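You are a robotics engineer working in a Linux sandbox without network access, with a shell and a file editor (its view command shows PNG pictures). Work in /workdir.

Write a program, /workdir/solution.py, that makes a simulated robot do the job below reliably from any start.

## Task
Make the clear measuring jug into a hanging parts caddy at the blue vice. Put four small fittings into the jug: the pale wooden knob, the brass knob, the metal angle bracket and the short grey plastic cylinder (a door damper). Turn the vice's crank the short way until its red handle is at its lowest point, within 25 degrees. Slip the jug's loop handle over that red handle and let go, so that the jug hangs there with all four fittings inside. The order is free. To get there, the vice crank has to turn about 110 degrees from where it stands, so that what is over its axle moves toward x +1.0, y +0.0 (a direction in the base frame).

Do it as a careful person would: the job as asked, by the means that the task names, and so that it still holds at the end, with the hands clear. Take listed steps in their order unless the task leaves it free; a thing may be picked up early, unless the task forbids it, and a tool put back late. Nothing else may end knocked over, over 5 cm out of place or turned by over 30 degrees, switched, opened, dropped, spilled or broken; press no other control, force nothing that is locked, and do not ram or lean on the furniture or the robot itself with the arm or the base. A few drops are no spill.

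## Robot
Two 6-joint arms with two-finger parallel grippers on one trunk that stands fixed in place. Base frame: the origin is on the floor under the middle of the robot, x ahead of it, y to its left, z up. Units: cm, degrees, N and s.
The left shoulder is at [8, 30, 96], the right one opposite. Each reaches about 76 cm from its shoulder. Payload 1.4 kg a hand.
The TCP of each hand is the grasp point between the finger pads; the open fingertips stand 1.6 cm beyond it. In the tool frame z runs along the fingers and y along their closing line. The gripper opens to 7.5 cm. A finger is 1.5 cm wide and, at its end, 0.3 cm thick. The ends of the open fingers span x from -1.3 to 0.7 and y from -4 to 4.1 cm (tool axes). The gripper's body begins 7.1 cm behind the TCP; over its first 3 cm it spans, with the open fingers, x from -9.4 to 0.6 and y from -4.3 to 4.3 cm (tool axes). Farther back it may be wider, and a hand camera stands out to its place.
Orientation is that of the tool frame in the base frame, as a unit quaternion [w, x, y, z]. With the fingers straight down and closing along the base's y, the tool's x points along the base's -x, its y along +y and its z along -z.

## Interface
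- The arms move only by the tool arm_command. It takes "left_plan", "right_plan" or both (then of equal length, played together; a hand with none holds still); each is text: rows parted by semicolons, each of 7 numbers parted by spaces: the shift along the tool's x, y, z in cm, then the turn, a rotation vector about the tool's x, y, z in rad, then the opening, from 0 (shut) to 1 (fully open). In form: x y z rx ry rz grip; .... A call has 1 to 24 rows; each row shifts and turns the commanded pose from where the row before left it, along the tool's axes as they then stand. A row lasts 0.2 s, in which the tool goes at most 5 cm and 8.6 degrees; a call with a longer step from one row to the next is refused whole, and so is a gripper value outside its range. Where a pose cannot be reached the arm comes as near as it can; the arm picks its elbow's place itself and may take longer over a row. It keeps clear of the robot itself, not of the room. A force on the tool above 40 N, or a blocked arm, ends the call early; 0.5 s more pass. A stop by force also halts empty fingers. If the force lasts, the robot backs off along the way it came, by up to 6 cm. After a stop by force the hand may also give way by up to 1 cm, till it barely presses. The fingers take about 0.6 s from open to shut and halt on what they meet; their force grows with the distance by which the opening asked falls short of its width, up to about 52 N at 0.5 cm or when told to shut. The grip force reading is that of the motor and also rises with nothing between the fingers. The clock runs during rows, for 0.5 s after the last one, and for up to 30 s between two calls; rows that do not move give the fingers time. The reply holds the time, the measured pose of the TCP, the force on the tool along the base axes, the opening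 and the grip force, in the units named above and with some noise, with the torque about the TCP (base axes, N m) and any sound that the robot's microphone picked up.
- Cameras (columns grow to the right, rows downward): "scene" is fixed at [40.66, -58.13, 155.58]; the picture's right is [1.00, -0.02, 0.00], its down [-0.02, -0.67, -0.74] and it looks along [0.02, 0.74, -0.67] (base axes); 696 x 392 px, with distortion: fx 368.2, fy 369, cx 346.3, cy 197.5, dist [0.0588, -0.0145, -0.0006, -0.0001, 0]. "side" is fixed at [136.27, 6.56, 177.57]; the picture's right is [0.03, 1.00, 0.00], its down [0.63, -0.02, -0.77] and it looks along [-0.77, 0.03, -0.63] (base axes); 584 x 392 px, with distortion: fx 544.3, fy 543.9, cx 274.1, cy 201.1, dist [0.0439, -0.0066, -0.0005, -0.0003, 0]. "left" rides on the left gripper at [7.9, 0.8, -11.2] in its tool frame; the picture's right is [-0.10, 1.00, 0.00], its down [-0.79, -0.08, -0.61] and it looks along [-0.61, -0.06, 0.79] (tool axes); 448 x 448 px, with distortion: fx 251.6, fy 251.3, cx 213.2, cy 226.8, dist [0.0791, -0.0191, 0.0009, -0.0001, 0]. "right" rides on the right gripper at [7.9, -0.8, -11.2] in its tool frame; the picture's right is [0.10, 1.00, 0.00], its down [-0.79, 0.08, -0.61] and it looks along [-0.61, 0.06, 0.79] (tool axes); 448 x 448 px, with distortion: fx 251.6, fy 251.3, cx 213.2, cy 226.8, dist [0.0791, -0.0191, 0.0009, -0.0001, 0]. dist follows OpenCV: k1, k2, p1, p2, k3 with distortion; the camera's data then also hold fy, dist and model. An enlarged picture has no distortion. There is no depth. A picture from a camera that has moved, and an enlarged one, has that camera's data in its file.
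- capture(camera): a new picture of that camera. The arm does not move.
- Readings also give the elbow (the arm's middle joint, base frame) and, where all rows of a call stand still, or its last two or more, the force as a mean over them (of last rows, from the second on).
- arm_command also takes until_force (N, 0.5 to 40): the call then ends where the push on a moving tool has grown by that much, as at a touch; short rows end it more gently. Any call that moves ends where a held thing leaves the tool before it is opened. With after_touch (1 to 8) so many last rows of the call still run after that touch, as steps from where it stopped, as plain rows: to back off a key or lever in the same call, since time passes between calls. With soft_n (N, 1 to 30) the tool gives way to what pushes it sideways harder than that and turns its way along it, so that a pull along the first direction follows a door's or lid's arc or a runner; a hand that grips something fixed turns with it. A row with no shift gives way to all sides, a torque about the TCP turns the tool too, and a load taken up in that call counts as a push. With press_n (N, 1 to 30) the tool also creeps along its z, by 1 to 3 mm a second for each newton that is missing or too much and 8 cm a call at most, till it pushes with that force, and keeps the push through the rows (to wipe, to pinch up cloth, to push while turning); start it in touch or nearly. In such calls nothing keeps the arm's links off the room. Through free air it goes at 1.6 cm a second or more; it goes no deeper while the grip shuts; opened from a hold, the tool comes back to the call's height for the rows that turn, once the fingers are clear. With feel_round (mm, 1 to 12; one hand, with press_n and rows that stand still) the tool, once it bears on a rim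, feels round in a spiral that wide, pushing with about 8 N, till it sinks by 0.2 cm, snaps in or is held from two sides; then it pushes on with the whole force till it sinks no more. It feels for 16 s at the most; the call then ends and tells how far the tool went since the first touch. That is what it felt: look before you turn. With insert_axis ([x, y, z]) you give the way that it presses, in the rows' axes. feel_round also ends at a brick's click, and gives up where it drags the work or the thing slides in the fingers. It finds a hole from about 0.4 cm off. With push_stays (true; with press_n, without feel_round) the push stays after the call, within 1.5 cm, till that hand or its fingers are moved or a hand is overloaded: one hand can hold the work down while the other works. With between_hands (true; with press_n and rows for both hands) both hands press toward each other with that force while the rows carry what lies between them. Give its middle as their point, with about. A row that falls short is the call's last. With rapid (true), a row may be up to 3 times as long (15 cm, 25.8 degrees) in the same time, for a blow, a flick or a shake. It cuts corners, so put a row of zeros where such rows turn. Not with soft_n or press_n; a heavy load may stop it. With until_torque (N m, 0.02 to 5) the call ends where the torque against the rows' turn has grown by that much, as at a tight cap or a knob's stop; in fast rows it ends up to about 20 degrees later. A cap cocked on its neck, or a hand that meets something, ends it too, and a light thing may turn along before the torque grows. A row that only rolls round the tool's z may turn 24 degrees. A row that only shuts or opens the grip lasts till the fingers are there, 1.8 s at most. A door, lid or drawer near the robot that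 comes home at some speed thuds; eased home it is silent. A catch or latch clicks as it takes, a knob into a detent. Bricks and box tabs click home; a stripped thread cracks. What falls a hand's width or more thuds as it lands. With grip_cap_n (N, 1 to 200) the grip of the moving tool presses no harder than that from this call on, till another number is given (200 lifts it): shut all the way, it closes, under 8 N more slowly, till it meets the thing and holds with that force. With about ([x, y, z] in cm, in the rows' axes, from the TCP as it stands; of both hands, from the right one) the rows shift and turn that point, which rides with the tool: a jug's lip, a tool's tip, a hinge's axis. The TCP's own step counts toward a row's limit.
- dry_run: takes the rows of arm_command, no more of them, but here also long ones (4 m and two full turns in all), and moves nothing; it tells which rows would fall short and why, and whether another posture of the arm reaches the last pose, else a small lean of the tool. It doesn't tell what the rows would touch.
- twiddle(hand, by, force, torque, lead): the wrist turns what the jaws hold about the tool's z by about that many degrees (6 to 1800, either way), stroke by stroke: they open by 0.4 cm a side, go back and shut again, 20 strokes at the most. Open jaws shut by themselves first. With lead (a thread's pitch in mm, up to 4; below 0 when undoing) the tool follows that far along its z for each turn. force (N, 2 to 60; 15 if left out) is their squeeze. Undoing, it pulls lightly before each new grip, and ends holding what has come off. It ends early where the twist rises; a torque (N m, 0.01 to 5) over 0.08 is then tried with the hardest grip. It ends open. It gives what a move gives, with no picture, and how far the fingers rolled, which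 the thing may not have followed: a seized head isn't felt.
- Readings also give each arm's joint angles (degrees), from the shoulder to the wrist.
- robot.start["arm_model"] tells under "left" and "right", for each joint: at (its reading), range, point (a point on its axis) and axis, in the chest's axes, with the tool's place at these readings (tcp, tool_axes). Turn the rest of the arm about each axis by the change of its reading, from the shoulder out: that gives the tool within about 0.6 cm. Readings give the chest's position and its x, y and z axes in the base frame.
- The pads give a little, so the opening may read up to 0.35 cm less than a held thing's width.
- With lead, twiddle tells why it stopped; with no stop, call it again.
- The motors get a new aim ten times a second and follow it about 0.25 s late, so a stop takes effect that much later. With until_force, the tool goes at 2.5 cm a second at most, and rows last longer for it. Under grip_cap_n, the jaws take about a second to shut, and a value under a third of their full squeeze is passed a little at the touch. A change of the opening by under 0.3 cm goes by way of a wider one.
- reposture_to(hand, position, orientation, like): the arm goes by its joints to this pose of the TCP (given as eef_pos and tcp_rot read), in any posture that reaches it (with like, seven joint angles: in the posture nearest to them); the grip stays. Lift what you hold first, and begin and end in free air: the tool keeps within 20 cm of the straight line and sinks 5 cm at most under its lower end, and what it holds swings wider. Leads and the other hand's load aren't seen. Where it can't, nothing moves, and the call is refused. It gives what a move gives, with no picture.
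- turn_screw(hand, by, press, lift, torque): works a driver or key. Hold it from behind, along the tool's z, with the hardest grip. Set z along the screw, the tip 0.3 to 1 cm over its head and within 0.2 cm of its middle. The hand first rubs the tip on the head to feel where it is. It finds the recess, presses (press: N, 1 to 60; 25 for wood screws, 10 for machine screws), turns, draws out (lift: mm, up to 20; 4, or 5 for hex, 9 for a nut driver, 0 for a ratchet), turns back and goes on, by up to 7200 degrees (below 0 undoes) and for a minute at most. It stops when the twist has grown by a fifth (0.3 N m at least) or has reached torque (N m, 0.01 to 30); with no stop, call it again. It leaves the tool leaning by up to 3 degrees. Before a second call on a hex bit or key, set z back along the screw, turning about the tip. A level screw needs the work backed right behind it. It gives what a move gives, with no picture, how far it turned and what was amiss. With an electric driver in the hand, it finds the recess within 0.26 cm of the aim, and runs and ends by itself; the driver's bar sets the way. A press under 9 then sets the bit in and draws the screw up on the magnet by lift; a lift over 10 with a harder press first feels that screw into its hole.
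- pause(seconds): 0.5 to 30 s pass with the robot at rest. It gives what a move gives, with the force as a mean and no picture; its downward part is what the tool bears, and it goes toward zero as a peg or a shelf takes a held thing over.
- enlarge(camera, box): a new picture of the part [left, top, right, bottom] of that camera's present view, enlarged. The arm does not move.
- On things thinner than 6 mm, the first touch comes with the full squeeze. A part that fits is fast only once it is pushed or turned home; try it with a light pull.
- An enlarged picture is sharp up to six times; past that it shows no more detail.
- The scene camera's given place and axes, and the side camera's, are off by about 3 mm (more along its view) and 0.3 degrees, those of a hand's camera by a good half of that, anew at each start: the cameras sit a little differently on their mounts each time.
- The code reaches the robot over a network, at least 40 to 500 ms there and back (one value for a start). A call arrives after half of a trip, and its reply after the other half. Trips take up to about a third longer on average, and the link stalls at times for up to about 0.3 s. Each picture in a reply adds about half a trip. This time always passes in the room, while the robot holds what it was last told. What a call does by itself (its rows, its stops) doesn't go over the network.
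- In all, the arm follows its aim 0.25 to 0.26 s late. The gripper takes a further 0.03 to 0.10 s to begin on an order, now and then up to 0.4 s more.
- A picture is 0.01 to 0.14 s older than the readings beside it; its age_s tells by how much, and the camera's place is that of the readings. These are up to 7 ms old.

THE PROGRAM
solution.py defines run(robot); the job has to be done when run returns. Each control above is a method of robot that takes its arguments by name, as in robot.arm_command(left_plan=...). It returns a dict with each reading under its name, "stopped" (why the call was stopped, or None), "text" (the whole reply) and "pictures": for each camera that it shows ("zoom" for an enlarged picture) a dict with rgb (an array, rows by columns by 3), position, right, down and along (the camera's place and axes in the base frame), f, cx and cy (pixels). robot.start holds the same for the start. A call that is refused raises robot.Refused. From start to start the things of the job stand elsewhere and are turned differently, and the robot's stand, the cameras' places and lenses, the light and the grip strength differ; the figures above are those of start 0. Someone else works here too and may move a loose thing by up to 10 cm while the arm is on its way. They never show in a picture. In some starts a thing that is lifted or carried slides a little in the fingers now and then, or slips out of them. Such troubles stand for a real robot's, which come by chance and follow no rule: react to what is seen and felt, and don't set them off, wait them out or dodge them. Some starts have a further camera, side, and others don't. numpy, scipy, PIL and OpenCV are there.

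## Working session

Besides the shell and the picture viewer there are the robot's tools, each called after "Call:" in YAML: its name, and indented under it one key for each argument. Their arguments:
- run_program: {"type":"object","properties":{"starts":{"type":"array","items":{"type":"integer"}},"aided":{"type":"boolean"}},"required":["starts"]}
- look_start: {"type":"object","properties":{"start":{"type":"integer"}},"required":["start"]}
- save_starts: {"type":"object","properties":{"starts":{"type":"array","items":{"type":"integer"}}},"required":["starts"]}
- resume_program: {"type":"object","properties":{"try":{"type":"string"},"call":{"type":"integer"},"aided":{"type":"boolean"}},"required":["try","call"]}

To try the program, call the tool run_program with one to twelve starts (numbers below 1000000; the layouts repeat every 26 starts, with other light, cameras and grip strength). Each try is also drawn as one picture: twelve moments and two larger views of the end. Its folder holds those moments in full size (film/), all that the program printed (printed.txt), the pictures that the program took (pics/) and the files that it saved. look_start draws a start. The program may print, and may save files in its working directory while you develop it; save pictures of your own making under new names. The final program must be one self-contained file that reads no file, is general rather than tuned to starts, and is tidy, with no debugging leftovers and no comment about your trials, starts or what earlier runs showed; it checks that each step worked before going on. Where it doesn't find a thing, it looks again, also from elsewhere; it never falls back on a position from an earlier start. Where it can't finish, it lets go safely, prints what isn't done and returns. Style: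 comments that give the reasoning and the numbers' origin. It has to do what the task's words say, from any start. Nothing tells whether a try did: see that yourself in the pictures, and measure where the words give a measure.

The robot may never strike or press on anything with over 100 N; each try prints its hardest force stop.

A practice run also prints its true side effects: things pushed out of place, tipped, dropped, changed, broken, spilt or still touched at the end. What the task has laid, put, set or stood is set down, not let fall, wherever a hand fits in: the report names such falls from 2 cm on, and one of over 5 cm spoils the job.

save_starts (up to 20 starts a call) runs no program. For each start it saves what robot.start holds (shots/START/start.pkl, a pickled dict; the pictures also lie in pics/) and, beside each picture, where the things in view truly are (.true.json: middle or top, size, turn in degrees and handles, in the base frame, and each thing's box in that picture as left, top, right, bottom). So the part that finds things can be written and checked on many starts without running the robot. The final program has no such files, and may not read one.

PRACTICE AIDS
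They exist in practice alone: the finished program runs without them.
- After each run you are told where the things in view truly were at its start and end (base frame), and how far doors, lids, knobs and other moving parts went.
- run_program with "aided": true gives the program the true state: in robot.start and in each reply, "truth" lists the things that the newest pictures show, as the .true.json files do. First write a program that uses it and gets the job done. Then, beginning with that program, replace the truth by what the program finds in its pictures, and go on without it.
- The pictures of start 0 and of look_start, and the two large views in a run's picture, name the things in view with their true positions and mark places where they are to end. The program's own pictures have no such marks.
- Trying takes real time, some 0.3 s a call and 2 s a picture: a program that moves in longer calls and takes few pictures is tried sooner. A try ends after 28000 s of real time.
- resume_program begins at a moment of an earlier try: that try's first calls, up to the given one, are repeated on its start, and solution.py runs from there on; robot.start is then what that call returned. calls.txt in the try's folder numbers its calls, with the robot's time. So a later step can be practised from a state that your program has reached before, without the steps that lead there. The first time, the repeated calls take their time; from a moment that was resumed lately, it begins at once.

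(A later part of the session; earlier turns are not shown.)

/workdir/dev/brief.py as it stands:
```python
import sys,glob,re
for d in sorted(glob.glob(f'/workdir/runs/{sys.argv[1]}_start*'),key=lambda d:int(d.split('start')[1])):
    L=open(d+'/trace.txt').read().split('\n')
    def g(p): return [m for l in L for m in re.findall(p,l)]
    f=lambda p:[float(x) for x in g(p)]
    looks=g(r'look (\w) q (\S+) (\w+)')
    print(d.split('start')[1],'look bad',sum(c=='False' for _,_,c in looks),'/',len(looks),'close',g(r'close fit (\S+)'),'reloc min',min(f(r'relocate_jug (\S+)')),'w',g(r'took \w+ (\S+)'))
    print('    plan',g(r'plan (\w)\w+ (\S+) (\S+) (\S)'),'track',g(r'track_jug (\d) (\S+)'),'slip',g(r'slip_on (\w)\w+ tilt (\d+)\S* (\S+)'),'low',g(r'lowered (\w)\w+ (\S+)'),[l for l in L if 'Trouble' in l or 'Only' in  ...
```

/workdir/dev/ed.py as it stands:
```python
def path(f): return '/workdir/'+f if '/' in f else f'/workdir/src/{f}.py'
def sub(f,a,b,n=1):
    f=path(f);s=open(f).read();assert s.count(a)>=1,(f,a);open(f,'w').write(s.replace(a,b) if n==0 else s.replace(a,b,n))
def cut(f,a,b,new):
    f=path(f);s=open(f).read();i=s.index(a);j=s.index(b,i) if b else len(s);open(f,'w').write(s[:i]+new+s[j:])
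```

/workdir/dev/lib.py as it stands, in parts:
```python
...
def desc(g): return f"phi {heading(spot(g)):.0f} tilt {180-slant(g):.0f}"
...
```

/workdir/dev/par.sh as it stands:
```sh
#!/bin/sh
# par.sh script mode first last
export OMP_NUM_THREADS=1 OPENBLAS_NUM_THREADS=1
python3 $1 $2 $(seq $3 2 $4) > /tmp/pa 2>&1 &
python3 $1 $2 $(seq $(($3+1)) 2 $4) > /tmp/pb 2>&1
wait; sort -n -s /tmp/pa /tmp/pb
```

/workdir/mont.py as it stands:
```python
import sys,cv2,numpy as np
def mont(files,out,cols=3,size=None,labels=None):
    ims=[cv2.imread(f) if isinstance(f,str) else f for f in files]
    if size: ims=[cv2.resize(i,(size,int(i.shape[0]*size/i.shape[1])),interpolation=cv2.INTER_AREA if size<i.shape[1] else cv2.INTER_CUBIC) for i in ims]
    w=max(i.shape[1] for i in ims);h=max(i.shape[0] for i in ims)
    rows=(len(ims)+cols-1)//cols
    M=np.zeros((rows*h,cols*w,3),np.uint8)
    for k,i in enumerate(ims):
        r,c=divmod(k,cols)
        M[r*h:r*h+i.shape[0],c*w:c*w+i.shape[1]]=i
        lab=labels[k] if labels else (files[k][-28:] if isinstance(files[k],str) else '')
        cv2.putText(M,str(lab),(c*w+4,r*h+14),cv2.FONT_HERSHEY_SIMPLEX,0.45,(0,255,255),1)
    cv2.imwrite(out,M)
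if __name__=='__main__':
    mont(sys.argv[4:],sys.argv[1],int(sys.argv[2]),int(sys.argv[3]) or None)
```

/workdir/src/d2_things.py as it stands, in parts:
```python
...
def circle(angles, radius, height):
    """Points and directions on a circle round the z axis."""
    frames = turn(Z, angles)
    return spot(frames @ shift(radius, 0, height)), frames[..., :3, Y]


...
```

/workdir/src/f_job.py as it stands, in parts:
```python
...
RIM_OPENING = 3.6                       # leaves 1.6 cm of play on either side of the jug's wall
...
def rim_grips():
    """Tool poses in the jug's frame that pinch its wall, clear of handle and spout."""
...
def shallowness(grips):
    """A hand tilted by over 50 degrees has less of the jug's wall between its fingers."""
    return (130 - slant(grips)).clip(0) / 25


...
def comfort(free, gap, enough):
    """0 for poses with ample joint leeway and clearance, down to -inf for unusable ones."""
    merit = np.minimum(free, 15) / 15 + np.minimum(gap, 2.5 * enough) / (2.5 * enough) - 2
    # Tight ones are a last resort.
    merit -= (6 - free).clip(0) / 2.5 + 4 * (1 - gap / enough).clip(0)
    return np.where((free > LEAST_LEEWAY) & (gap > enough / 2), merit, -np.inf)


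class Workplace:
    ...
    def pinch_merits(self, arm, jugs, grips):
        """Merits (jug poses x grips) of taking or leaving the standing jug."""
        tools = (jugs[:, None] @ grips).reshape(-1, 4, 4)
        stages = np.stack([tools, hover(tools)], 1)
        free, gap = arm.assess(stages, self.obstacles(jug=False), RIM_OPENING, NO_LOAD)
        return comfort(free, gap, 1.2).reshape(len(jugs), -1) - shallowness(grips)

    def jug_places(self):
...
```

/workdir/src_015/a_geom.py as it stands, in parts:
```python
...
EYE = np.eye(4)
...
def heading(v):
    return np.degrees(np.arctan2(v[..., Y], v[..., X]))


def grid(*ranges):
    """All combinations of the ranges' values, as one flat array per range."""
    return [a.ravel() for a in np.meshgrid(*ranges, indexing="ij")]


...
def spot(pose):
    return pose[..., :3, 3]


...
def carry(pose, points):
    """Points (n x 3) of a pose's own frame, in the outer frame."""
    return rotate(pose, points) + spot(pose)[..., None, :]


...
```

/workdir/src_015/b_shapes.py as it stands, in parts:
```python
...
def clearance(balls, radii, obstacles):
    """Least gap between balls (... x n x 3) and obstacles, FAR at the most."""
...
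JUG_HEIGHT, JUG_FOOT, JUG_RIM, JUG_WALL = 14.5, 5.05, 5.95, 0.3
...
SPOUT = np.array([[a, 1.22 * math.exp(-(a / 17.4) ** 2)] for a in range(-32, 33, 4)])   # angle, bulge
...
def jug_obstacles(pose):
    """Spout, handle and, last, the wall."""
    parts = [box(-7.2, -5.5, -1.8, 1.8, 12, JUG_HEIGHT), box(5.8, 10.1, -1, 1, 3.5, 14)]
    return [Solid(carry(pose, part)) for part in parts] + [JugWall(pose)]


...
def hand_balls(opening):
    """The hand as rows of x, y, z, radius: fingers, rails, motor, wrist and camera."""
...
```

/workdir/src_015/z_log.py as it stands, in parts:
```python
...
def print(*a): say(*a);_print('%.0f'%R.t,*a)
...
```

```bash
cd /workdir && cat mk.sh && ./mk.sh && time dev/par.sh dev/dry.py h 0 51 | cut -c1-150 | awk '$2!="OK" || /GAP|Trouble/ || $1%26==16'; python3 dev/dry.py - 16 42 68 94 | cut -c1-200
```

```text
#!/bin/sh
cd /workdir && cat src/[a-y]*.py src/z_log.py "$@" > solution.py && python3 -m py_compile solution.py
8 OK  36 7s JUGGAP -0.7 left [-28.  52.  25.] | l130/50>[-11.  34.] | r-55/50 | hung tilt 30
11 OK  31 7s JUGGAP -0.9 left [-28.  42.  21.] | l125/50>[-10.  42.] | l-133/40 | hung tilt 40
16 OK  33 8s l140/70>[-11.  31.] | l-55/50 | hung tilt 35
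41 OK  38 14s l-133/40 | Trouble: the jug cannot be hung as it sits in the fingers | l70/50 | hung tilt 20
42 OK  34 8s l140/70>[-11.  31.] | l-55/50 | hung tilt 40
47 OK  67 20s l50/50>[-11.  31.] | l-73/40 | Trouble: the jug cannot be hung as it sits in the fingers | l148/40>[-11.  32.] | l-103/40 | hung tilt 45
16 OK  96 26s l140/70>[-11.  31.] | l-55/50 | hung tilt 35
42 OK  92 29s l140/70>[-11.  32.] | l-55/50 | hung tilt 40
68 OK  106 34s l140/70>[-11.  31.] | l-55/50 | Trouble: the left arm has no free way | l145/50 | hung tilt 25
94 OK  93 27s l140/70>[-11.  31.] | l-55/50 | hung tilt 35
real	3m6.555s
user	5m19.849s
sys	0m23.561s
```

```bash
cd /workdir && cat > /tmp/a.py <<'E'
exec(open('/workdir/dev/lib.py').read())
g=rim_grips();ob=jug_obstacles(EYE)
lip=circle(180+SPOUT[:,0],JUG_RIM+SPOUT[:,1],JUG_HEIGHT)[0]
around,flip,tilt=grid(np.r_[45:151:15,-150:-44:15],(90,-90),range(0,71,10))
for op in (RIM_OPENING,.4):
  b=hand_balls(op);print('opening',op)
  for a in np.r_[45:151:15]:
    for f in (90,-90):
        idx=[i for i in range(len(g)) if around[i]==a and flip[i]==f and tilt[i]>=40]
        print(a,f,[(desc(g[i])[4:],[round(float(clearance(carry(g[i],b[:,:3]),b[:,3],[o])),1) for o in ob]) for i in idx])
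E
python3 /tmp/a.py
```

```text
opening 3.6
45 90 [('47 tilt 40', [5.0, 1.5, 1.1]), ('50 tilt 50', [5.0, 1.2, 0.8]), ('52 tilt 60', [5.0, 1.2, 0.7]), ('55 tilt 70', [5.0, 1.1, 0.5])]
45 -90 [('43 tilt 40', [4.4, 1.7, 1.1]), ('40 tilt 50', [4.1, 1.6, 0.8]), ('38 tilt 60', [4.1, 1.3, 0.7]), ('35 tilt 70', [4.1, 1.1, 0.5])]
60 90 [('62 tilt 40', [5.0, 2.1, 1.1]), ('65 tilt 50', [5.0, 1.6, 0.8]), ('67 tilt 60', [5.0, 1.5, 0.7]), ('70 tilt 70', [5.0, 1.4, 0.5])]
60 -90 [('58 tilt 40', [3.6, 2.6, 1.1]), ('55 tilt 50', [3.2, 2.3, 0.8]), ('53 tilt 60', [3.1, 2.0, 0.7]), ('50 tilt 70', [3.1, 1.8, 0.5])]
75 90 [('77 tilt 40', [4.5, 2.8, 1.1]), ('80 tilt 50', [4.6, 2.4, 0.8]), ('82 tilt 60', [4.6, 2.1, 0.7]), ('85 tilt 70', [4.5, 1.6, 0.5])]
75 -90 [('73 tilt 40', [3.1, 3.5, 1.1]), ('70 tilt 50', [2.5, 3.4, 0.8]), ('68 tilt 60', [2.3, 3.1, 0.7]), ('65 tilt 70', [2.0, 2.9, 0.5])]
90 90 [('92 tilt 40', [3.7, 3.2, 1.1]), ('95 tilt 50', [3.7, 2.6, 0.8]), ('97 tilt 60', [3.5, 2.4, 0.7]), ('100 tilt 70', [3.3, 2.0, 0.5])]
90 -90 [('88 tilt 40', [2.7, 4.4, 1.1]), ('85 tilt 50', [1.9, 4.5, 0.8]), ('83 tilt 60', [1.6, 4.3, 0.7]), ('80 tilt 70', [1.1, 4.1, 0.5])]
105 90 [('107 tilt 40', [2.9, 3.8, 1.1]), ('110 tilt 50', [2.6, 3.3, 0.8]), ('112 tilt 60', [2.4, 3.1, 0.7]), ('115 tilt 70', [2.1, 2.9, 0.5])]
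105 -90 [('103 tilt 40', [2.3, 5.0, 1.1]), ('100 tilt 50', [1.8, 5.0, 0.8]), ('98 tilt 60', [1.5, 5.0, 0.7]), ('95 tilt 70', [1.0, 5.0, 0.5])]
120 90 [('122 tilt 40', [1.9, 4.6, 1.1]), ('125 tilt 50', [1.8, 4.1, 0.8]), ('127 tilt 60', [1.5, 4.0, 0.7]), ('130 tilt 70', [1.2, 3.9, 0.5])]
120 -90 [('118 tilt 40', [1.3, 5.0, 1.1]), ('115 tilt 50', [0.9, 5.0, 0.8]), ('113 tilt 60', [0.8, 5.0, 0.7]), ('110 tilt 70', [0.6, 5.0, 0.5])]
135 90 [('137 tilt 40', [1.4, 5.0, 1.1]), ('140 tilt 50', [1.3, 4.9, 0.8]), ('142 tilt 60', [1.0, 4.9, 0.7]), ('145 tilt 70', [0.8, 4.9, 0.5])]
135 -90 [('133 tilt 40', [1.1, 5.0, 1.1]), ('130 tilt 50', [0.7, 5.0, 0.8]), ('128 tilt 60', [0.6, 5.0, 0.7]), ('125 tilt 70', [0.6, 5.0, 0.5])]
150 90 [('152 tilt 40', [0.5, 5.0, 1.1]), ('155 tilt 50', [0.3, 5.0, 0.8]), ('157 tilt 60', [0.3, 5.0, 0.7]), ('160 tilt 70', [0.4, 5.0, 0.5])]
150 -90 [('148 tilt 40', [0.5, 5.0, 1.1]), ('145 tilt 50', [0.5, 5.0, 0.8]), ('143 tilt 60', [0.4, 5.0, 0.7]), ('140 tilt 70', [0.4, 5.0, 0.5])]
opening 0.4
45 90 [('47 tilt 40', [5.0, 1.4, -0.1]), ('50 tilt 50', [5.0, 1.2, -0.1]), ('52 tilt 60', [5.0, 1.1, -0.1]), ('55 tilt 70', [5.0, 1.0, -0.1])]
45 -90 [('43 tilt 40', [5.0, 1.6, -0.1]), ('40 tilt 50', [5.0, 1.3, -0.1]), ('38 tilt 60', [4.8, 1.0, -0.1]), ('35 tilt 70', [4.5, 0.8, -0.1])]
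60 90 [('62 tilt 40', [5.0, 2.1, -0.1]), ('65 tilt 50', [5.0, 1.7, -0.1]), ('67 tilt 60', [5.0, 1.7, -0.1]), ('70 tilt 70', [5.0, 1.5, -0.1])]
60 -90 [('58 tilt 40', [4.6, 3.0, -0.1]), ('55 tilt 50', [4.0, 2.8, -0.1]), ('53 tilt 60', [3.6, 2.4, -0.1]), ('50 tilt 70', [3.3, 2.2, -0.1])]
75 90 [('77 tilt 40', [5.0, 2.8, -0.1]), ('80 tilt 50', [5.0, 2.4, -0.1]), ('82 tilt 60', [5.0, 2.1, -0.1]), ('85 tilt 70', [5.0, 1.6, -0.1])]
75 -90 [('73 tilt 40', [3.6, 4.2, -0.1]), ('70 tilt 50', [2.8, 4.2, -0.1]), ('68 tilt 60', [2.4, 3.9, -0.1]), ('65 tilt 70', [2.0, 3.7, -0.1])]
90 90 [('92 tilt 40', [4.6, 3.4, -0.1]), ('95 tilt 50', [4.8, 2.6, -0.1]), ('97 tilt 60', [4.6, 2.4, -0.1]), ('100 tilt 70', [4.4, 2.0, -0.1])]
90 -90 [('88 tilt 40', [2.7, 5.0, -0.1]), ('85 tilt 50', [1.9, 5.0, -0.1]), ('83 tilt 60', [1.6, 5.0, -0.1]), ('80 tilt 70', [1.1, 5.0, -0.1])]
105 90 [('107 tilt 40', [3.4, 4.5, -0.1]), ('110 tilt 50', [3.4, 3.8, -0.1]), ('112 tilt 60', [3.2, 3.3, -0.1]), ('115 tilt 70', [2.9, 2.9, -0.1])]
105 -90 [('103 tilt 40', [2.1, 5.0, -0.1]), ('100 tilt 50', [1.6, 5.0, -0.1]), ('98 tilt 60', [1.4, 5.0, -0.1]), ('95 tilt 70', [1.0, 5.0, -0.1])]
120 90 [('122 tilt 40', [2.1, 5.0, -0.1]), ('125 tilt 50', [2.0, 4.9, -0.1]), ('127 tilt 60', [1.7, 4.6, -0.1]), ('130 tilt 70', [1.4, 4.2, -0.1])]
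120 -90 [('118 tilt 40', [1.6, 5.0, -0.1]), ('115 tilt 50', [1.3, 5.0, -0.1]), ('113 tilt 60', [1.1, 5.0, -0.1]), ('110 tilt 70', [0.9, 5.0, -0.1])]
135 90 [('137 tilt 40', [0.8, 5.0, -0.1]), ('140 tilt 50', [0.6, 5.0, -0.1]), ('142 tilt 60', [0.2, 5.0, -0.1]), ('145 tilt 70', [0.0, 5.0, -0.1])]
135 -90 [('133 tilt 40', [0.6, 5.0, -0.1]), ('130 tilt 50', [0.3, 5.0, -0.1]), ('128 tilt 60', [0.2, 5.0, -0.1]), ('125 tilt 70', [0.2, 5.0, -0.1])]
150 90 [('152 tilt 40', [-0.3, 5.0, -0.1]), ('155 tilt 50', [-0.6, 5.0, -0.1]), ('157 tilt 60', [-0.8, 5.0, -0.1]), ('160 tilt 70', [-0.8, 5.0, -0.1])]
150 -90 [('148 tilt 40', [-0.3, 5.0, -0.1]), ('145 tilt 50', [-0.4, 5.0, -0.1]), ('143 tilt 60', [-0.2, 5.0, -0.1]), ('140 tilt 70', [-0.2, 5.0, -0.1])]
```

```bash
cd /workdir && cat > /tmp/e.py <<'E'
exec(open('/workdir/dev/ed.py').read())
sub('f_job','''        return comfort(free, gap, 1.2).reshape(len(jugs), -1) - shallowness(grips)
''','''        # Toward the spout the wall bulges, which leaves the fingers less play.
        bulge = (np.abs(heading(spot(grips))) - 130).clip(0) / 100
        return comfort(free, gap, 1.2).reshape(len(jugs), -1) - shallowness(grips) - bulge
''')
E
python3 /tmp/e.py && ./mk.sh && python3 dev/dry.py h 16 23 18 | cut -c1-200
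```

```text
16 OK  33 12s l-65/70>[-11.  31.] | l-55/50 | hung tilt 35
23 OK  35 11s l137/40>[-11.  31.] | l-118/40 | hung tilt 50
18 OK  32 12s l133/30>[-10.  33.] | l-137/30 | hung tilt 50
```

Call:
run_program:
  starts: [25,68,94,50,51,52,53,54,55,56,57,58]
  aided: true

```text
start 25: the program ran to its end; ended at 346 s after 178 calls; force stops 0; side effects: none; picture: runs/016_start25/film.png
truly, at the start (base frame, cm): door knob middle [50.1, 7.0, 87.3], turned 17.0 degrees; measuring jug middle [66.5, 29.1, 93.2], turned -10.0 degrees; angle bracket middle [49.0, 15.3, 88.0], turned 90.0 degrees; door damper middle [47.3, 20.4, 86.7], turned -168.0 degrees; door knob middle [48.5, 25.3, 87.3], turned 90.0 degrees; vice crank middle [62.4, -5.1, 91.7], turned to 70.0 degrees (shut -900.0, open 1350.0); vice jaw middle [61.0, 3.9, 95.4], slid to 0.16 (shut -2.0, open 3.0)
truly, at the end (base frame, cm): door knob middle [63.7, -10.5, 73.0], turned 63.0 degrees; measuring jug middle [60.1, -7.4, 77.4], turned -1.0 degrees; angle bracket middle [60.4, -9.0, 71.6], turned -82.0 degrees; door damper middle [61.6, -4.8, 72.3], turned -164.0 degrees; door knob middle [62.1, -6.1, 70.7], turned 142.0 degrees; vice crank middle [60.9, -5.1, 89.7], turned to 184.2 degrees (shut -900.0, open 1350.0)
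truly, parts that move: vice crank turns from -900 (shut) to 1350 (open) degrees: 70 at the start, 70 to 184.4 on the way, 184.2 at the end; vice jaw slides from -20 (shut) to 30 (open) mm: 1.6 at the start, 1.6 to 4.1 on the way, 4.1 at the end; handle drawer slides from 0 (shut) to 400 (open) mm: 0 at the start, 0 to 0 on the way, 0 at the end; borer switch slides from 0 (shut) to 14 (open) mm: 0 at the start, 0 to 0 on the way, 0 at the end
346 Done.

start 68: the program ran to its end; ended at 431 s after 218 calls; force stops 0; side effects: none; picture: runs/016_start68/film.png
truly, at the start (base frame, cm): door knob middle [51.4, 9.3, 87.3], turned 119.0 degrees; measuring jug middle [75.3, 25.5, 93.2], turned -56.0 degrees; angle bracket middle [55.6, 14.3, 88.0], turned -73.0 degrees; door damper middle [58.5, 17.6, 86.7], turned 135.0 degrees; door knob middle [61.6, 21.3, 87.3], turned 45.0 degrees; vice crank middle [51.1, -8.8, 91.7], turned to 70.0 degrees (shut -900.0, open 1350.0); vice jaw middle [56.5, -1.5, 95.4], slid to 0.16 (shut -2.0, open 3.0); bar handle middle [73.8, 16.2, 69.5], turned -134.0 degrees
truly, at the end (base frame, cm): door knob middle [52.3, -8.2, 71.2], turned -80.0 degrees; measuring jug middle [48.6, -8.8, 77.4], turned -46.0 degrees; angle bracket middle [48.8, -9.8, 70.1], turned -160.0 degrees; door damper middle [49.9, -12.1, 71.8], turned -160.0 degrees; door knob middle [49.3, -9.6, 70.0], turned 61.0 degrees; vice crank middle [50.2, -7.9, 89.7], turned to 176.8 degrees (shut -900.0, open 1350.0)
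truly, parts that move: vice crank turns from -900 (shut) to 1350 (open) degrees: 70 at the start, 70 to 178.5 on the way, 176.8 at the end; vice jaw slides from -20 (shut) to 30 (open) mm: 1.6 at the start, 1.6 to 4 on the way, 3.9 at the end; handle drawer slides from 0 (shut) to 400 (open) mm: 0 at the start, 0 to 0 on the way, 0 at the end; borer switch slides from 0 (shut) to 14 (open) mm: 0 at the start, 0 to 0 on the way, 0 at the end
431 Done.

start 94: the program ran to its end; ended at 437 s after 209 calls; force stops 0; side effects: none; picture: runs/016_start94/film.png
truly, at the start (base frame, cm): door knob middle [51.4, 9.3, 87.3], turned 119.0 degrees; measuring jug middle [75.3, 25.5, 93.2], turned -56.0 degrees; angle bracket middle [55.6, 14.3, 88.0], turned -73.0 degrees; door damper middle [58.5, 17.6, 86.7], turned 135.0 degrees; door knob middle [61.6, 21.3, 87.3], turned 45.0 degrees; vice crank middle [51.1, -8.8, 91.7], turned to 70.0 degrees (shut -900.0, open 1350.0); vice jaw middle [56.5, -1.5, 95.4], slid to 0.16 (shut -2.0, open 3.0); bar handle middle [73.8, 16.2, 69.5], turned -134.0 degrees
truly, at the end (base frame, cm): door knob middle [49.4, -8.7, 70.5], turned -135.0 degrees; measuring jug middle [48.4, -7.9, 77.4], turned -43.0 degrees; angle bracket middle [51.0, -11.5, 72.1], turned 27.0 degrees; door damper middle [49.0, -9.1, 72.3], turned -173.0 degrees; door knob middle [48.5, -11.2, 71.5], turned 96.0 degrees; vice crank middle [50.1, -7.8, 89.7], turned to 181.2 degrees (shut -900.0, open 1350.0)
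truly, parts that move: vice crank turns from -900 (shut) to 1350 (open) degrees: 70 at the start, 70 to 181.2 on the way, 181.2 at the end; vice jaw slides from -20 (shut) to 30 (open) mm: 1.6 at the start, 1.6 to 4 on the way, 4 at the end; handle drawer slides from 0 (shut) to 400 (open) mm: 0 at the start, 0 to 0 on the way, 0 at the end; borer switch slides from 0 (shut) to 14 (open) mm: 0 at the start, 0 to 0 on the way, 0 at the end
437 Done.

start 50: the program ran to its end; ended at 514 s after 234 calls; force stops 0; side effects: none; picture: runs/016_start50/film.png
truly, at the start (base frame, cm): door knob middle [43.4, 1.3, 87.3], turned 153.0 degrees; measuring jug middle [60.7, 29.9, 93.2], turned 57.0 degrees; angle bracket middle [46.2, 9.0, 88.0], turned -110.0 degrees; door damper middle [45.0, 14.8, 86.7], turned -174.0 degrees; door knob middle [45.7, 31.4, 87.3], turned -157.0 degrees; vice crank middle [57.4, -10.1, 91.7], turned to 70.0 degrees (shut -900.0, open 1350.0); vice jaw middle [56.0, -1.1, 95.4], slid to 0.16 (shut -2.0, open 3.0)
truly, at the end (base frame, cm): door knob middle [57.0, -10.4, 71.1], turned -140.0 degrees; measuring jug middle [54.9, -12.2, 77.4], turned 0.0 degrees; angle bracket middle [56.9, -11.5, 71.4], turned -151.0 degrees; door damper middle [58.5, -13.9, 72.0], turned -151.0 degrees; door knob middle [56.1, -11.9, 70.0], turned 2.0 degrees; vice crank middle [55.9, -10.1, 89.7], turned to 183.8 degrees (shut -900.0, open 1350.0)
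truly, parts that move: vice crank turns from -900 (shut) to 1350 (open) degrees: 70 at the start, 70 to 183.8 on the way, 183.8 at the end; vice jaw slides from -20 (shut) to 30 (open) mm: 1.6 at the start, 1.6 to 4.1 on the way, 4.1 at the end; handle drawer slides from 0 (shut) to 400 (open) mm: 0 at the start, 0 to 0 on the way, 0 at the end; borer switch slides from 0 (shut) to 14 (open) mm: 0 at the start, 0 to 0 on the way, 0 at the end
142 Trouble: the fingers do not hold the second knob
309 Trouble: the damper stayed on the bench
367 Trouble: no grip fits the damper
514 Done.

start 51: the program ran to its end; ended at 400 s after 198 calls; force stops 0; side effects: none; picture: runs/016_start51/film.png
truly, at the start (base frame, cm): door knob middle [50.1, 7.0, 87.3], turned 17.0 degrees; measuring jug middle [66.5, 29.1, 93.2], turned -10.0 degrees; angle bracket middle [49.0, 15.3, 88.0], turned 90.0 degrees; door damper middle [47.3, 20.4, 86.7], turned -168.0 degrees; door knob middle [48.5, 25.3, 87.3], turned 90.0 degrees; vice crank middle [62.4, -5.1, 91.7], turned to 70.0 degrees (shut -900.0, open 1350.0); vice jaw middle [61.0, 3.9, 95.4], slid to 0.16 (shut -2.0, open 3.0)
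truly, at the end (base frame, cm): door knob middle [63.9, -7.2, 72.2], turned -178.0 degrees; measuring jug middle [60.8, -7.1, 77.4], turned -1.0 degrees; angle bracket middle [60.0, -9.1, 71.4], turned -135.0 degrees; door damper middle [63.6, -9.2, 71.0], turned 122.0 degrees; door knob middle [62.5, -5.8, 70.3], turned 93.0 degrees; vice crank middle [61.1, -5.1, 89.7], turned to 176.5 degrees (shut -900.0, open 1350.0)
truly, parts that move: vice crank turns from -900 (shut) to 1350 (open) degrees: 70 at the start, 70 to 176.8 on the way, 176.5 at the end; vice jaw slides from -20 (shut) to 30 (open) mm: 1.6 at the start, 1.6 to 3.9 on the way, 3.9 at the end; handle drawer slides from 0 (shut) to 400 (open) mm: 0 at the start, 0 to 0 on the way, 0 at the end; borer switch slides from 0 (shut) to 14 (open) mm: 0 at the start, 0 to 0 on the way, 0 at the end
84 Trouble: the fingers do not hold the first knob
400 Done.

start 52: the program ran to its end; ended at 331 s after 157 calls; force stops 0; side effects: none; picture: runs/016_start52/film.png
truly, at the start (base frame, cm): door knob middle [43.5, 0.8, 87.3], turned -16.0 degrees; measuring jug middle [55.4, 37.0, 93.2], turned -50.0 degrees; angle bracket middle [45.1, 9.2, 88.0], turned -166.0 degrees; door damper middle [43.9, 14.6, 86.7], turned -180.0 degrees; door knob middle [42.7, 18.6, 87.3], turned 93.0 degrees; vice crank middle [57.4, -10.1, 91.7], turned to 70.0 degrees (shut -900.0, open 1350.0); vice jaw middle [56.0, -1.1, 95.4], slid to 0.16 (shut -2.0, open 3.0)
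truly, at the end (base frame, cm): door knob middle [57.2, -11.3, 70.6], turned 26.0 degrees; measuring jug middle [55.9, -11.4, 77.4], turned -10.0 degrees; angle bracket middle [60.2, -10.3, 74.2], turned -66.0 degrees; door damper middle [59.7, -13.0, 72.6], turned -66.0 degrees; door knob middle [57.9, -13.8, 71.5], turned 135.0 degrees; vice crank middle [56.2, -10.1, 89.7], turned to 172.9 degrees (shut -900.0, open 1350.0)
truly, parts that move: vice crank turns from -900 (shut) to 1350 (open) degrees: 70 at the start, 70 to 174.7 on the way, 172.9 at the end; vice jaw slides from -20 (shut) to 30 (open) mm: 1.6 at the start, 1.6 to 3.9 on the way, 3.8 at the end; handle drawer slides from 0 (shut) to 400 (open) mm: 0 at the start, 0 to 0 on the way, 0 at the end; borer switch slides from 0 (shut) to 14 (open) mm: 0 at the start, 0 to 0 on the way, 0 at the end
330 Done.

start 53: the program ran to its end; ended at 449 s after 178 calls; force stops 0; side effects: none; picture: runs/016_start53/film.png
truly, at the start (base frame, cm): door knob middle [50.5, 6.3, 87.3], turned -99.0 degrees; measuring jug middle [59.7, 48.4, 93.2], turned 75.0 degrees; angle bracket middle [49.8, 15.4, 88.0], turned 122.0 degrees; door damper middle [48.9, 19.9, 86.7], turned -180.0 degrees; door knob middle [61.4, 27.0, 87.3], turned -66.0 degrees; vice crank middle [62.4, -5.1, 91.7], turned to 70.0 degrees (shut -900.0, open 1350.0); vice jaw middle [61.0, 3.9, 95.4], slid to 0.16 (shut -2.0, open 3.0)
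truly, at the end (base frame, cm): door knob middle [63.1, -4.7, 71.1], turned -77.0 degrees; measuring jug middle [61.2, -6.9, 77.4], turned 0.0 degrees; angle bracket middle [61.3, -8.3, 72.5], turned 50.0 degrees; door damper middle [63.6, -8.5, 70.8], turned 119.0 degrees; door knob middle [64.2, -6.4, 72.3], turned 84.0 degrees; vice crank middle [61.2, -5.1, 89.7], turned to 171.8 degrees (shut -900.0, open 1350.0)
truly, parts that move: vice crank turns from -900 (shut) to 1350 (open) degrees: 70 at the start, 70 to 172.2 on the way, 171.8 at the end; vice jaw slides from -20 (shut) to 30 (open) mm: 1.6 at the start, 1.6 to 3.8 on the way, 3.8 at the end; handle drawer slides from 0 (shut) to 400 (open) mm: 0 at the start, 0 to 0 on the way, 0 at the end; borer switch slides from 0 (shut) to 14 (open) mm: 0 at the start, 0 to 0 on the way, 0 at the end; edging drawer slides from 0 (shut) to 400 (open) mm: 0 at the start, 0 to 0 on the way, 0 at the end
237 Trouble: the bracket is not where it was
448 Done.

start 54: the program ran to its end; ended at 474 s after 192 calls; force stops 0; side effects: none; picture: runs/016_start54/film.png
truly, at the start (base frame, cm): door knob middle [47.8, 7.0, 87.3], turned 4.0 degrees; measuring jug middle [60.1, 40.2, 93.2], turned 26.0 degrees; angle bracket middle [47.9, 14.6, 88.0], turned -43.0 degrees; door damper middle [48.3, 24.7, 86.7], turned -118.0 degrees; door knob middle [56.1, 25.8, 87.3], turned 170.0 degrees; vice crank middle [62.4, -5.1, 91.7], turned to 70.0 degrees (shut -900.0, open 1350.0); vice jaw middle [61.0, 3.9, 95.4], slid to 0.16 (shut -2.0, open 3.0)
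truly, at the end (base frame, cm): door knob middle [61.3, -9.4, 71.0], turned 140.0 degrees; measuring jug middle [59.9, -7.2, 77.4], turned 1.0 degrees; angle bracket middle [64.1, -7.6, 75.5], turned 52.0 degrees; door damper middle [61.9, -5.2, 70.8], turned -125.0 degrees; door knob middle [62.8, -6.7, 72.4], turned -173.0 degrees; vice crank middle [61.0, -5.1, 89.7], turned to 178.9 degrees (shut -900.0, open 1350.0)
truly, parts that move: vice crank turns from -900 (shut) to 1350 (open) degrees: 70 at the start, 70 to 178.9 on the way, 178.9 at the end; vice jaw slides from -20 (shut) to 30 (open) mm: 1.6 at the start, 1.6 to 4 on the way, 4 at the end; handle drawer slides from 0 (shut) to 400 (open) mm: 0 at the start, 0 to 0 on the way, 0 at the end; borer switch slides from 0 (shut) to 14 (open) mm: 0 at the start, 0 to 0 on the way, 0 at the end; edging drawer slides from 0 (shut) to 400 (open) mm: 0 at the start, 0 to 0 on the way, 0 at the end
474 Done.

start 55: the program ran to its end; ended at 460 s after 199 calls; force stops 0; side effects: none; picture: runs/016_start55/film.png
truly, at the start (base frame, cm): door knob middle [46.0, 3.5, 87.3], turned 73.0 degrees; measuring jug middle [57.3, 27.8, 93.2], turned -115.0 degrees; angle bracket middle [42.9, 9.6, 88.0], turned -29.0 degrees; door damper middle [43.9, 15.3, 86.7], turned -180.0 degrees; door knob middle [43.5, 20.1, 87.3], turned 90.0 degrees; vice crank middle [57.4, -10.1, 91.7], turned to 70.0 degrees (shut -900.0, open 1350.0); vice jaw middle [56.0, -1.1, 95.4], slid to 0.16 (shut -2.0, open 3.0)
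truly, at the end (base frame, cm): door knob middle [56.8, -9.2, 72.3], turned 140.0 degrees; measuring jug middle [55.3, -12.3, 77.4], turned 3.0 degrees; angle bracket middle [55.7, -13.4, 70.0], turned 135.0 degrees; door damper middle [57.1, -11.7, 71.9], turned -59.0 degrees; door knob middle [58.6, -10.9, 72.8], turned -75.0 degrees; vice crank middle [56.1, -10.1, 89.7], turned to 175.3 degrees (shut -900.0, open 1350.0)
truly, parts that move: vice crank turns from -900 (shut) to 1350 (open) degrees: 70 at the start, 70 to 175.4 on the way, 175.3 at the end; vice jaw slides from -20 (shut) to 30 (open) mm: 1.6 at the start, 1.6 to 3.9 on the way, 3.9 at the end; handle drawer slides from 0 (shut) to 400 (open) mm: 0 at the start, 0 to 0 on the way, 0 at the end; borer switch slides from 0 (shut) to 14 (open) mm: 0 at the start, 0 to 0 on the way, 0 at the end
140 Trouble: the bracket is not where it was
460 Done.

start 56: the program ran to its end; ended at 377 s after 180 calls; force stops 0; side effects: none; picture: runs/016_start56/film.png
truly, at the start (base frame, cm): door knob middle [41.8, 39.7, 87.3], turned -34.0 degrees; measuring jug middle [44.8, 71.2, 93.2], turned 22.0 degrees; angle bracket middle [39.0, 55.5, 88.0], turned -4.0 degrees; door damper middle [38.4, 47.4, 86.7], turned -112.0 degrees; door knob middle [48.5, 58.3, 87.3], turned 76.0 degrees; vice crank middle [52.4, 24.9, 91.7], turned to 70.0 degrees (shut -900.0, open 1350.0); vice jaw middle [51.0, 33.9, 95.4], slid to 0.16 (shut -2.0, open 3.0)
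truly, at the end (base frame, cm): door knob middle [53.8, 22.4, 72.7], turned 43.0 degrees; measuring jug middle [50.3, 23.0, 77.4], turned 9.0 degrees; angle bracket middle [52.1, 26.7, 71.8], turned 81.0 degrees; door damper middle [53.3, 20.9, 71.3], turned 149.0 degrees; door knob middle [51.3, 23.6, 70.8], turned 108.0 degrees; vice crank middle [51.0, 24.9, 89.7], turned to 179.7 degrees (shut -900.0, open 1350.0); vice jaw middle [51.0, 34.1, 95.4], slid to 0.4 (shut -2.0, open 3.0)
truly, parts that move: vice crank turns from -900 (shut) to 1350 (open) degrees: 70 at the start, 70 to 180.5 on the way, 179.7 at the end; vice jaw slides from -20 (shut) to 30 (open) mm: 1.6 at the start, 1.6 to 4 on the way, 4 at the end; handle drawer slides from 0 (shut) to 400 (open) mm: 0 at the start, 0 to 0 on the way, 0 at the end; borer switch slides from 0 (shut) to 14 (open) mm: 0 at the start, 0 to 0 on the way, 0 at the end; edging drawer slides from 0 (shut) to 400 (open) mm: 0 at the start, 0 to 0 on the way, 0 at the end
197 Trouble: the second knob is not where it was
377 Done.

start 57: the program ran to its end; ended at 437 s after 219 calls; force stops 0; side effects: none; picture: runs/016_start57/film.png
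truly, at the start (base frame, cm): door knob middle [49.6, 6.0, 87.3], turned 90.0 degrees; measuring jug middle [65.3, 33.5, 93.2], turned 15.0 degrees; angle bracket middle [51.3, 12.1, 88.0], turned 73.0 degrees; door damper middle [50.0, 16.7, 86.7], turned -180.0 degrees; door knob middle [49.6, 21.5, 87.3], turned 90.0 degrees; vice crank middle [62.4, -5.1, 91.7], turned to 70.0 degrees (shut -900.0, open 1350.0); vice jaw middle [61.0, 3.9, 95.4], slid to 0.16 (shut -2.0, open 3.0); bar handle middle [70.3, 22.0, 69.5], turned 33.0 degrees
truly, at the end (base frame, cm): door knob middle [61.6, -7.0, 70.4], turned 137.0 degrees; measuring jug middle [60.4, -7.4, 77.4], turned 2.0 degrees; angle bracket middle [62.3, -9.6, 72.3], turned 63.0 degrees; door damper middle [63.2, -9.1, 71.8], turned -168.0 degrees; door knob middle [63.3, -4.6, 72.1], turned 30.0 degrees; vice crank middle [61.1, -5.1, 89.7], turned to 175.5 degrees (shut -900.0, open 1350.0)
truly, parts that move: vice crank turns from -900 (shut) to 1350 (open) degrees: 70 at the start, 70 to 175.5 on the way, 175.5 at the end; vice jaw slides from -20 (shut) to 30 (open) mm: 1.6 at the start, 1.6 to 3.9 on the way, 3.9 at the end; handle drawer slides from 0 (shut) to 400 (open) mm: 0 at the start, 0 to 0 on the way, 0 at the end; borer switch slides from 0 (shut) to 14 (open) mm: 0 at the start, 0 to 0 on the way, 0 at the end
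299 Trouble: the left arm stopped: stopped in row 10 (left hand): the held thing left the tool; the commanded pose is now the measured one
437 Done.

start 58: the program ran to its end; ended at 467 s after 222 calls; force stops 0; side effects: none; picture: runs/016_start58/film.png
truly, at the start (base frame, cm): door knob middle [41.5, 35.9, 87.3], turned 57.0 degrees; measuring jug middle [52.9, 65.9, 93.2], turned -139.0 degrees; angle bracket middle [39.0, 46.4, 88.0], turned 90.0 degrees; door damper middle [40.1, 51.9, 86.7], turned 178.0 degrees; door knob middle [38.5, 56.4, 87.3], turned 90.0 degrees; vice crank middle [52.4, 24.9, 91.7], turned to 70.0 degrees (shut -900.0, open 1350.0); vice jaw middle [51.0, 33.9, 95.4], slid to 0.16 (shut -2.0, open 3.0)
truly, at the end (base frame, cm): door knob middle [50.3, 21.3, 71.1], turned -80.0 degrees; measuring jug middle [49.7, 23.1, 77.4], turned -2.0 degrees; angle bracket middle [50.2, 24.5, 70.1], turned -138.0 degrees; door damper middle [54.0, 24.1, 73.3], turned 39.0 degrees; door knob middle [52.6, 20.4, 72.2], turned -155.0 degrees; vice crank middle [50.9, 24.9, 89.7], turned to 183.0 degrees (shut -900.0, open 1350.0); vice jaw middle [51.0, 34.1, 95.4], slid to 0.41 (shut -2.0, open 3.0)
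truly, parts that move: vice crank turns from -900 (shut) to 1350 (open) degrees: 70 at the start, 70 to 183.2 on the way, 183 at the end; vice jaw slides from -20 (shut) to 30 (open) mm: 1.6 at the start, 1.6 to 4.1 on the way, 4.1 at the end; handle drawer slides from 0 (shut) to 400 (open) mm: 0 at the start, 0 to 0 on the way, 0 at the end; borer switch slides from 0 (shut) to 14 (open) mm: 0 at the start, 0 to 0 on the way, 0 at the end
467 Done.
```

```bash
cd /workdir && python3 dev/brief.py 016 | cut -c1-260; grep -v nudge runs/016_start50/trace.txt | grep -v '^... crank' | sed -n '1,75p' | cut -c1-150; echo; grep -v nudge runs/016_start57/trace.txt | grep -v '^... crank' | awk '$1>260 && $1<350' | cut -c1-150
```

```text
25 look bad 3 / 19 close ['0.86', '0.93', '0.84', '0.90'] reloc min 0.57 w ['1.28', '1.48', '1.27', '2.90', '0.63']
    plan [('l', '-100', '50', 'N')] track [('2', '0.77'), ('3', '0.60'), ('2', '0.64')] slip [('T', '40', '0.62')] low [('T', '-0.08')] []
50 look bad 5 / 25 close ['0.86', '0.81', '0.83', '0.96', '0.86'] reloc min 0.77 w ['1.29', '1.25', '1.49', '0.17', '0.49', '0.40']
    plan [('l', '43', '40', '['), ('l', '-122', '30', 'N')] track [('3', '0.60'), ('3', '0.68'), ('3', '0.66')] slip [('T', '50', '0.40')] low [('T', '-0.05')] ['142 Trouble: the fingers do not hold the second knob', '309 Trouble: the damper stayed on the benc
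51 look bad 4 / 22 close ['0.87', '0.93', '0.83', '0.81', '0.97'] reloc min 0.57 w ['1.51', '1.29', '1.29', '2.91', '0.59']
    plan [('l', '-100', '50', 'N')] track [('3', '0.56'), ('2', '0.72'), ('2', '0.61')] slip [('T', '40', '0.59')] low [('T', '-0.10')] [' 84 Trouble: the fingers do not hold the first knob']
52 look bad 4 / 18 close ['0.86', '0.83', '0.93', '0.94'] reloc min 0.6 w ['1.27', '1.27', '1.50', '0.16', '0.48']
    plan [('l', '-88', '40', 'N')] track [('3', '0.56'), ('2', '0.74'), ('2', '0.68')] slip [('T', '50', '0.48')] low [('T', '-0.16')] []
53 look bad 5 / 21 close ['0.91', '0.85', '0.97', '0.61', '0.75'] reloc min 0.69 w ['1.25', '1.27', '1.48', '0.15', '0.51']
    plan [('l', '-130', '50', 'N')] track [('3', '0.68'), ('3', '0.66'), ('3', '0.59'), ('3', '0.60')] slip [('T', '45', '0.51')] low [('T', '-0.00')] ['237 Trouble: the bracket is not where it was']
54 look bad 4 / 20 close ['0.89', '0.83', '0.86', '0.91'] reloc min 0.75 w ['1.48', '1.26', '1.26', '2.88', '0.40']
    plan [('l', '-103', '40', 'N')] track [('3', '0.64'), ('3', '0.67'), ('3', '0.68')] slip [('T', '50', '0.40')] low [('T', '-0.01')] []
55 look bad 2 / 24 close ['0.88', '0.64', '0.75', '0.92', '0.73'] reloc min 0.73 w ['1.27', '2.88', '1.49', '1.24', '0.59', '0.47']
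    plan [('l', '-40', '50', '['), ('l', '-118', '40', 'N')] track [('2', '0.67'), ('3', '0.58'), ('3', '0.61')] slip [('T', '50', '0.47')] low [('T', '-0.02')] ['140 Trouble: the bracket is not where it was']
56 look bad 5 / 21 close ['0.95', '0.84', '0.86', '0.63', '0.69'] reloc min 0.71 w ['1.49', '1.28', '2.88', '1.24', '0.55']
    plan [('l', '-73', '40', 'N')] track [('3', '0.65'), ('3', '0.65'), ('3', '0.66')] slip [('T', '40', '0.55')] low [('T', '-0.20')] ['197 Trouble: the second knob is not where it was']
57 look bad 5 / 22 close ['0.90', '0.87', '0.82', '0.95'] reloc min 0.69 w ['1.28', '1.27', '0.14', '1.48', '0.62', '0.44']
    plan [('l', '-100', '50', 'N'), ('l', '-130', '50', 'N')] track [('3', '0.43'), ('3', '0.51'), ('3', '0.62'), ('3', '0.55')] slip [('T', '50', '0.35')] low [('T', '-0.01')] ['299 Trouble: the left arm stopped: stopped in row 10 (left hand): the held thing 
58 look bad 5 / 20 close ['0.91', '0.93', '0.80', '0.78'] reloc min 0.68 w ['1.27', '1.50', '2.90', '1.24', '0.71', '0.37']
    plan [('l', '52', '60', '['), ('l', '-62', '30', 'N')] track [('3', '0.68'), ('3', '0.61'), ('3', '0.68')] slip [('T', '50', '0.37')] low [('T', '-0.17')] []
68 look bad 5 / 23 close ['0.91', '0.82', '0.80', '0.95'] reloc min 0.6 w ['1.26', '1.28', '0.14', '1.48', '0.50', '0.61']
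    plan [('l', '-65', '70', '['), ('l', '-55', '50', 'N')] track [('2', '0.60'), ('3', '0.64'), ('3', '0.67'), ('2', '0.71')] slip [('T', '40', '0.52')] low [('T', '-0.05')] []
94 look bad 5 / 20 close ['0.92', '0.87', '0.82', '0.92'] reloc min 0.62 w ['1.26', '1.26', '0.15', '1.46', '0.78', '0.58']
    plan [('l', '-50', '70', '['), ('l', '-55', '50', 'N')] track [('3', '0.68'), ('3', '0.69'), ('3', '0.64')] slip [('T', '35', '0.46')] low [('T', '-0.02')] []
 10 bench err [-0.08 -0.22 -0.03  0.    0.   -0.1 ]
 17  look r q 0.74 True moved 0.27 1.25 eye [-27.  -7.  24.]
 46  look r q 0.75 True moved 0.20 0.31 eye [-31.  -8.  16.]
 56  look l q 0.75 True moved 0.80 4.06 eye [-29.  33.  42.]
 56 locate_jug [ 0.8   1.   26.06 -0.99] True (array([ 3.9, 35.7]), 57) err [-0.1 -0.1  0.   0.   0.   0.2]
 62  look l q 0.85 True moved 0.92 1.37 eye [-26.  22.  28.]
 62 fittings dam0 1.00 [-11.   21.7] fir0 0.88 [-10.4  38.2] bra0 0.86 [-9.8 15.9] sec0 0.85 [-12.7   8.3]
 74  look l q 0.94 True moved 0.06 0.21 eye [-15.  48.  17.]
 74 close fit 0.86 [0.08 0.27]
 90 took left 1.29 mass 0.09
101  look l q 0.79 True moved 0.24 0.29 eye [-9. 44. 23.]
101 relocate_jug 0.77 [0.06 1.25] err [-0.1 -0.1  0.   0.   0.   1.4]
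115 PUT IN first knob
125  look l q 0.76 True moved 0.23 0.13 eye [-12.  20.  17.]
125 close fit 0.81 [ 0.04 -0.07]
142 Trouble: the fingers do not hold the second knob
152  look l q 0.84 True moved 0.05 0.09 eye [-30.  30.  28.]
152 fittings sec0 0.84 [-10.9  10.6]
162  look l q 0.77 True moved 0.02 0.17 eye [-11.  22.  17.]
162 close fit 0.83 [ 0.05 -0.05]
177 took left 1.25 mass 0.09
189  look l q -1 False moved 0.01 0.00 eye [-11.  39.  24.]
189 relocate_jug 0.81 [0.19 0.36] err [ 0.1 -0.   0.   0.   0.   1.1]
199 PUT IN second knob
206  look l q 0.79 True moved 0.03 0.15 eye [-22.  22.  15.]
206 close fit 0.96 [-0.02 -0.01]
221 took left 1.49 mass -0.06
232  look l q -1 False moved 0.02 0.00 eye [-10.  28.  22.]
232 relocate_jug 0.89 [0.15 0.21] err [-0.1  0.   0.   0.   0.   0.8]
244 PUT IN damper
253  look l q 0.86 True moved 0.04 0.15 eye [-22.  24.  13.]
253 close fit 0.86 [ 0.09 -0.04]
267 took left 0.17 mass 0.09
282  look l q -1 False moved 0.01 0.00 eye [-12.  36.  24.]
282 relocate_jug 0.87 [0.08 0.1 ] err [ 0.  -0.   0.   0.   0.   0.7]
293 PUT IN bracket
297  look l q 0.87 True moved 0.01 0.04 eye [-26.  30.  29.]
297 fittings
309  look l q 0.83 True moved 0.01 0.03 eye [-28.  18.  29.]
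309 fittings dam0 0.78 [ 2.  25.4]
309 Trouble: the damper stayed on the bench
309 plan left 43 40 [-10.49  47.97   0.  ]
325  look l q -1 False moved 0.00 0.11 eye [-10.  40.  22.]
325 relocate_jug 0.91 [0.14 0.15] err [ 0.1 -0.1  0.   0.   0.   0.6]
339 took left 0.49 mass 0.28
345 brought 0.49 mass 0.28 [-0.36  0.17 -0.28  0.15  0.55  0.11]
356 set down [-10.49  47.97   0.  ]
362  look l q 0.88 True moved 0.01 0.03 eye [-25.  34.  43.]
362 locate_jug [0.82 0.74 9.89 3.21] False (array([-10.7,  47.6]), 27) err [-0.1 -0.2  0.   0.   0.  -0.2]
367  look l q 0.79 True moved 0.04 0.03 eye [-22.  54.  44.]
367 locate_jug [ 0.89  1.   27.63 -5.39] True (array([-10.7,  47.6]), 28) err [-0.  -0.2  0.   0.   0.   0.7]
367 Trouble: no grip fits the damper
373  look l q 0.87 True moved 0.06 0.01 eye [-27.  25.  29.]
373 fittings
385  look l q 0.78 True moved 0.03 0.02 eye [-20.  11.  29.]
385 fittings
385 plan left -122 30 None
403  look l q -1 False moved 0.02 0.00 eye [-23.  49.  26.]
403 relocate_jug 0.84 [0.15 0.33] err [-0.1 -0.1  0.   0.   0.   0.4]
421 took left 0.40 mass 0.24
439 brought 0.40 mass 0.34 [-0.72  0.13 -0.28 -0.02  0.83 -0.59]
444  look r q 0.71 True moved 0.19 0.31 eye [-26. -15.  20.]
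444 track_jug 3 0.60 [-0.2 -0.3 -0.2  1.1 -0.5 -1.5] err [ 0.  -0.5  0.1  4.7 -0.4  1.1]
473  look r q 0.71 True moved 0.14 0.28 eye [-26. -15.  20.]
473 track_jug 3 0.68 [ 0.1  0.2  0.   0.2  0.2 -0.1] err [-0.  -0.3  0.1  1.6 -0.2  0.3]
473 slip_on True tilt 50.00 0.40
485 lowered True -0.05
495  look r q 0.73 True moved 0.09 0.23 eye [-26. -15.  20.]
495 track_jug 3 0.66 [-0.  -0.2  0.2 -0.1 -0.5 -0.3] err [-0.  -0.2  0.1 -0.1 -0.7 -0.3]
514 Done.
real s 1070

264  look l q 0.84 True moved 0.10 0.16 eye [-33.  11.  29.]
264 fittings
264 plan left -100 50 None
278  look l q -1 False moved 0.11 0.11 eye [-10.  36.  21.]
278 relocate_jug 0.72 [0.04 0.09] err [ 0.2 -0.3  0.   0.   0.   0.3]
293 took left 0.62 mass 0.22
299 STOP stopped in row 10 (left hand): the held thing left the tool; the commanded pose is now the measured one
299 Trouble: the left arm stopped: stopped in row 10 (left hand): the held thing left the tool; the commanded pose is now the measured one
304  look l q 0.77 True moved 0.06 0.10 eye [-28.  34.  45.]
304 locate_jug [0.85 0.86 8.51 4.43] False (array([ 4.3, 30.4]), 1) err [-0.  -0.2  0.   0.   0.   0.3]
308  look l q 0.94 True moved 0.01 0.03 eye [-9. 20. 37.]
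308 locate_jug [ 0.88  1.   31.71  2.14] True (array([ 4.4, 30.3]), 1) err [ 0.1 -0.3  0.   0.   0.  -0.2]
308 plan left -130 50 None
319  look l q 0.81 True moved 0.03 0.04 eye [-8. 36. 19.]
319 relocate_jug 0.73 [0.18 1.87] err [ 0.2 -0.4  0.   0.   0.   1.7]
336 took left 0.44 mass 0.26
```

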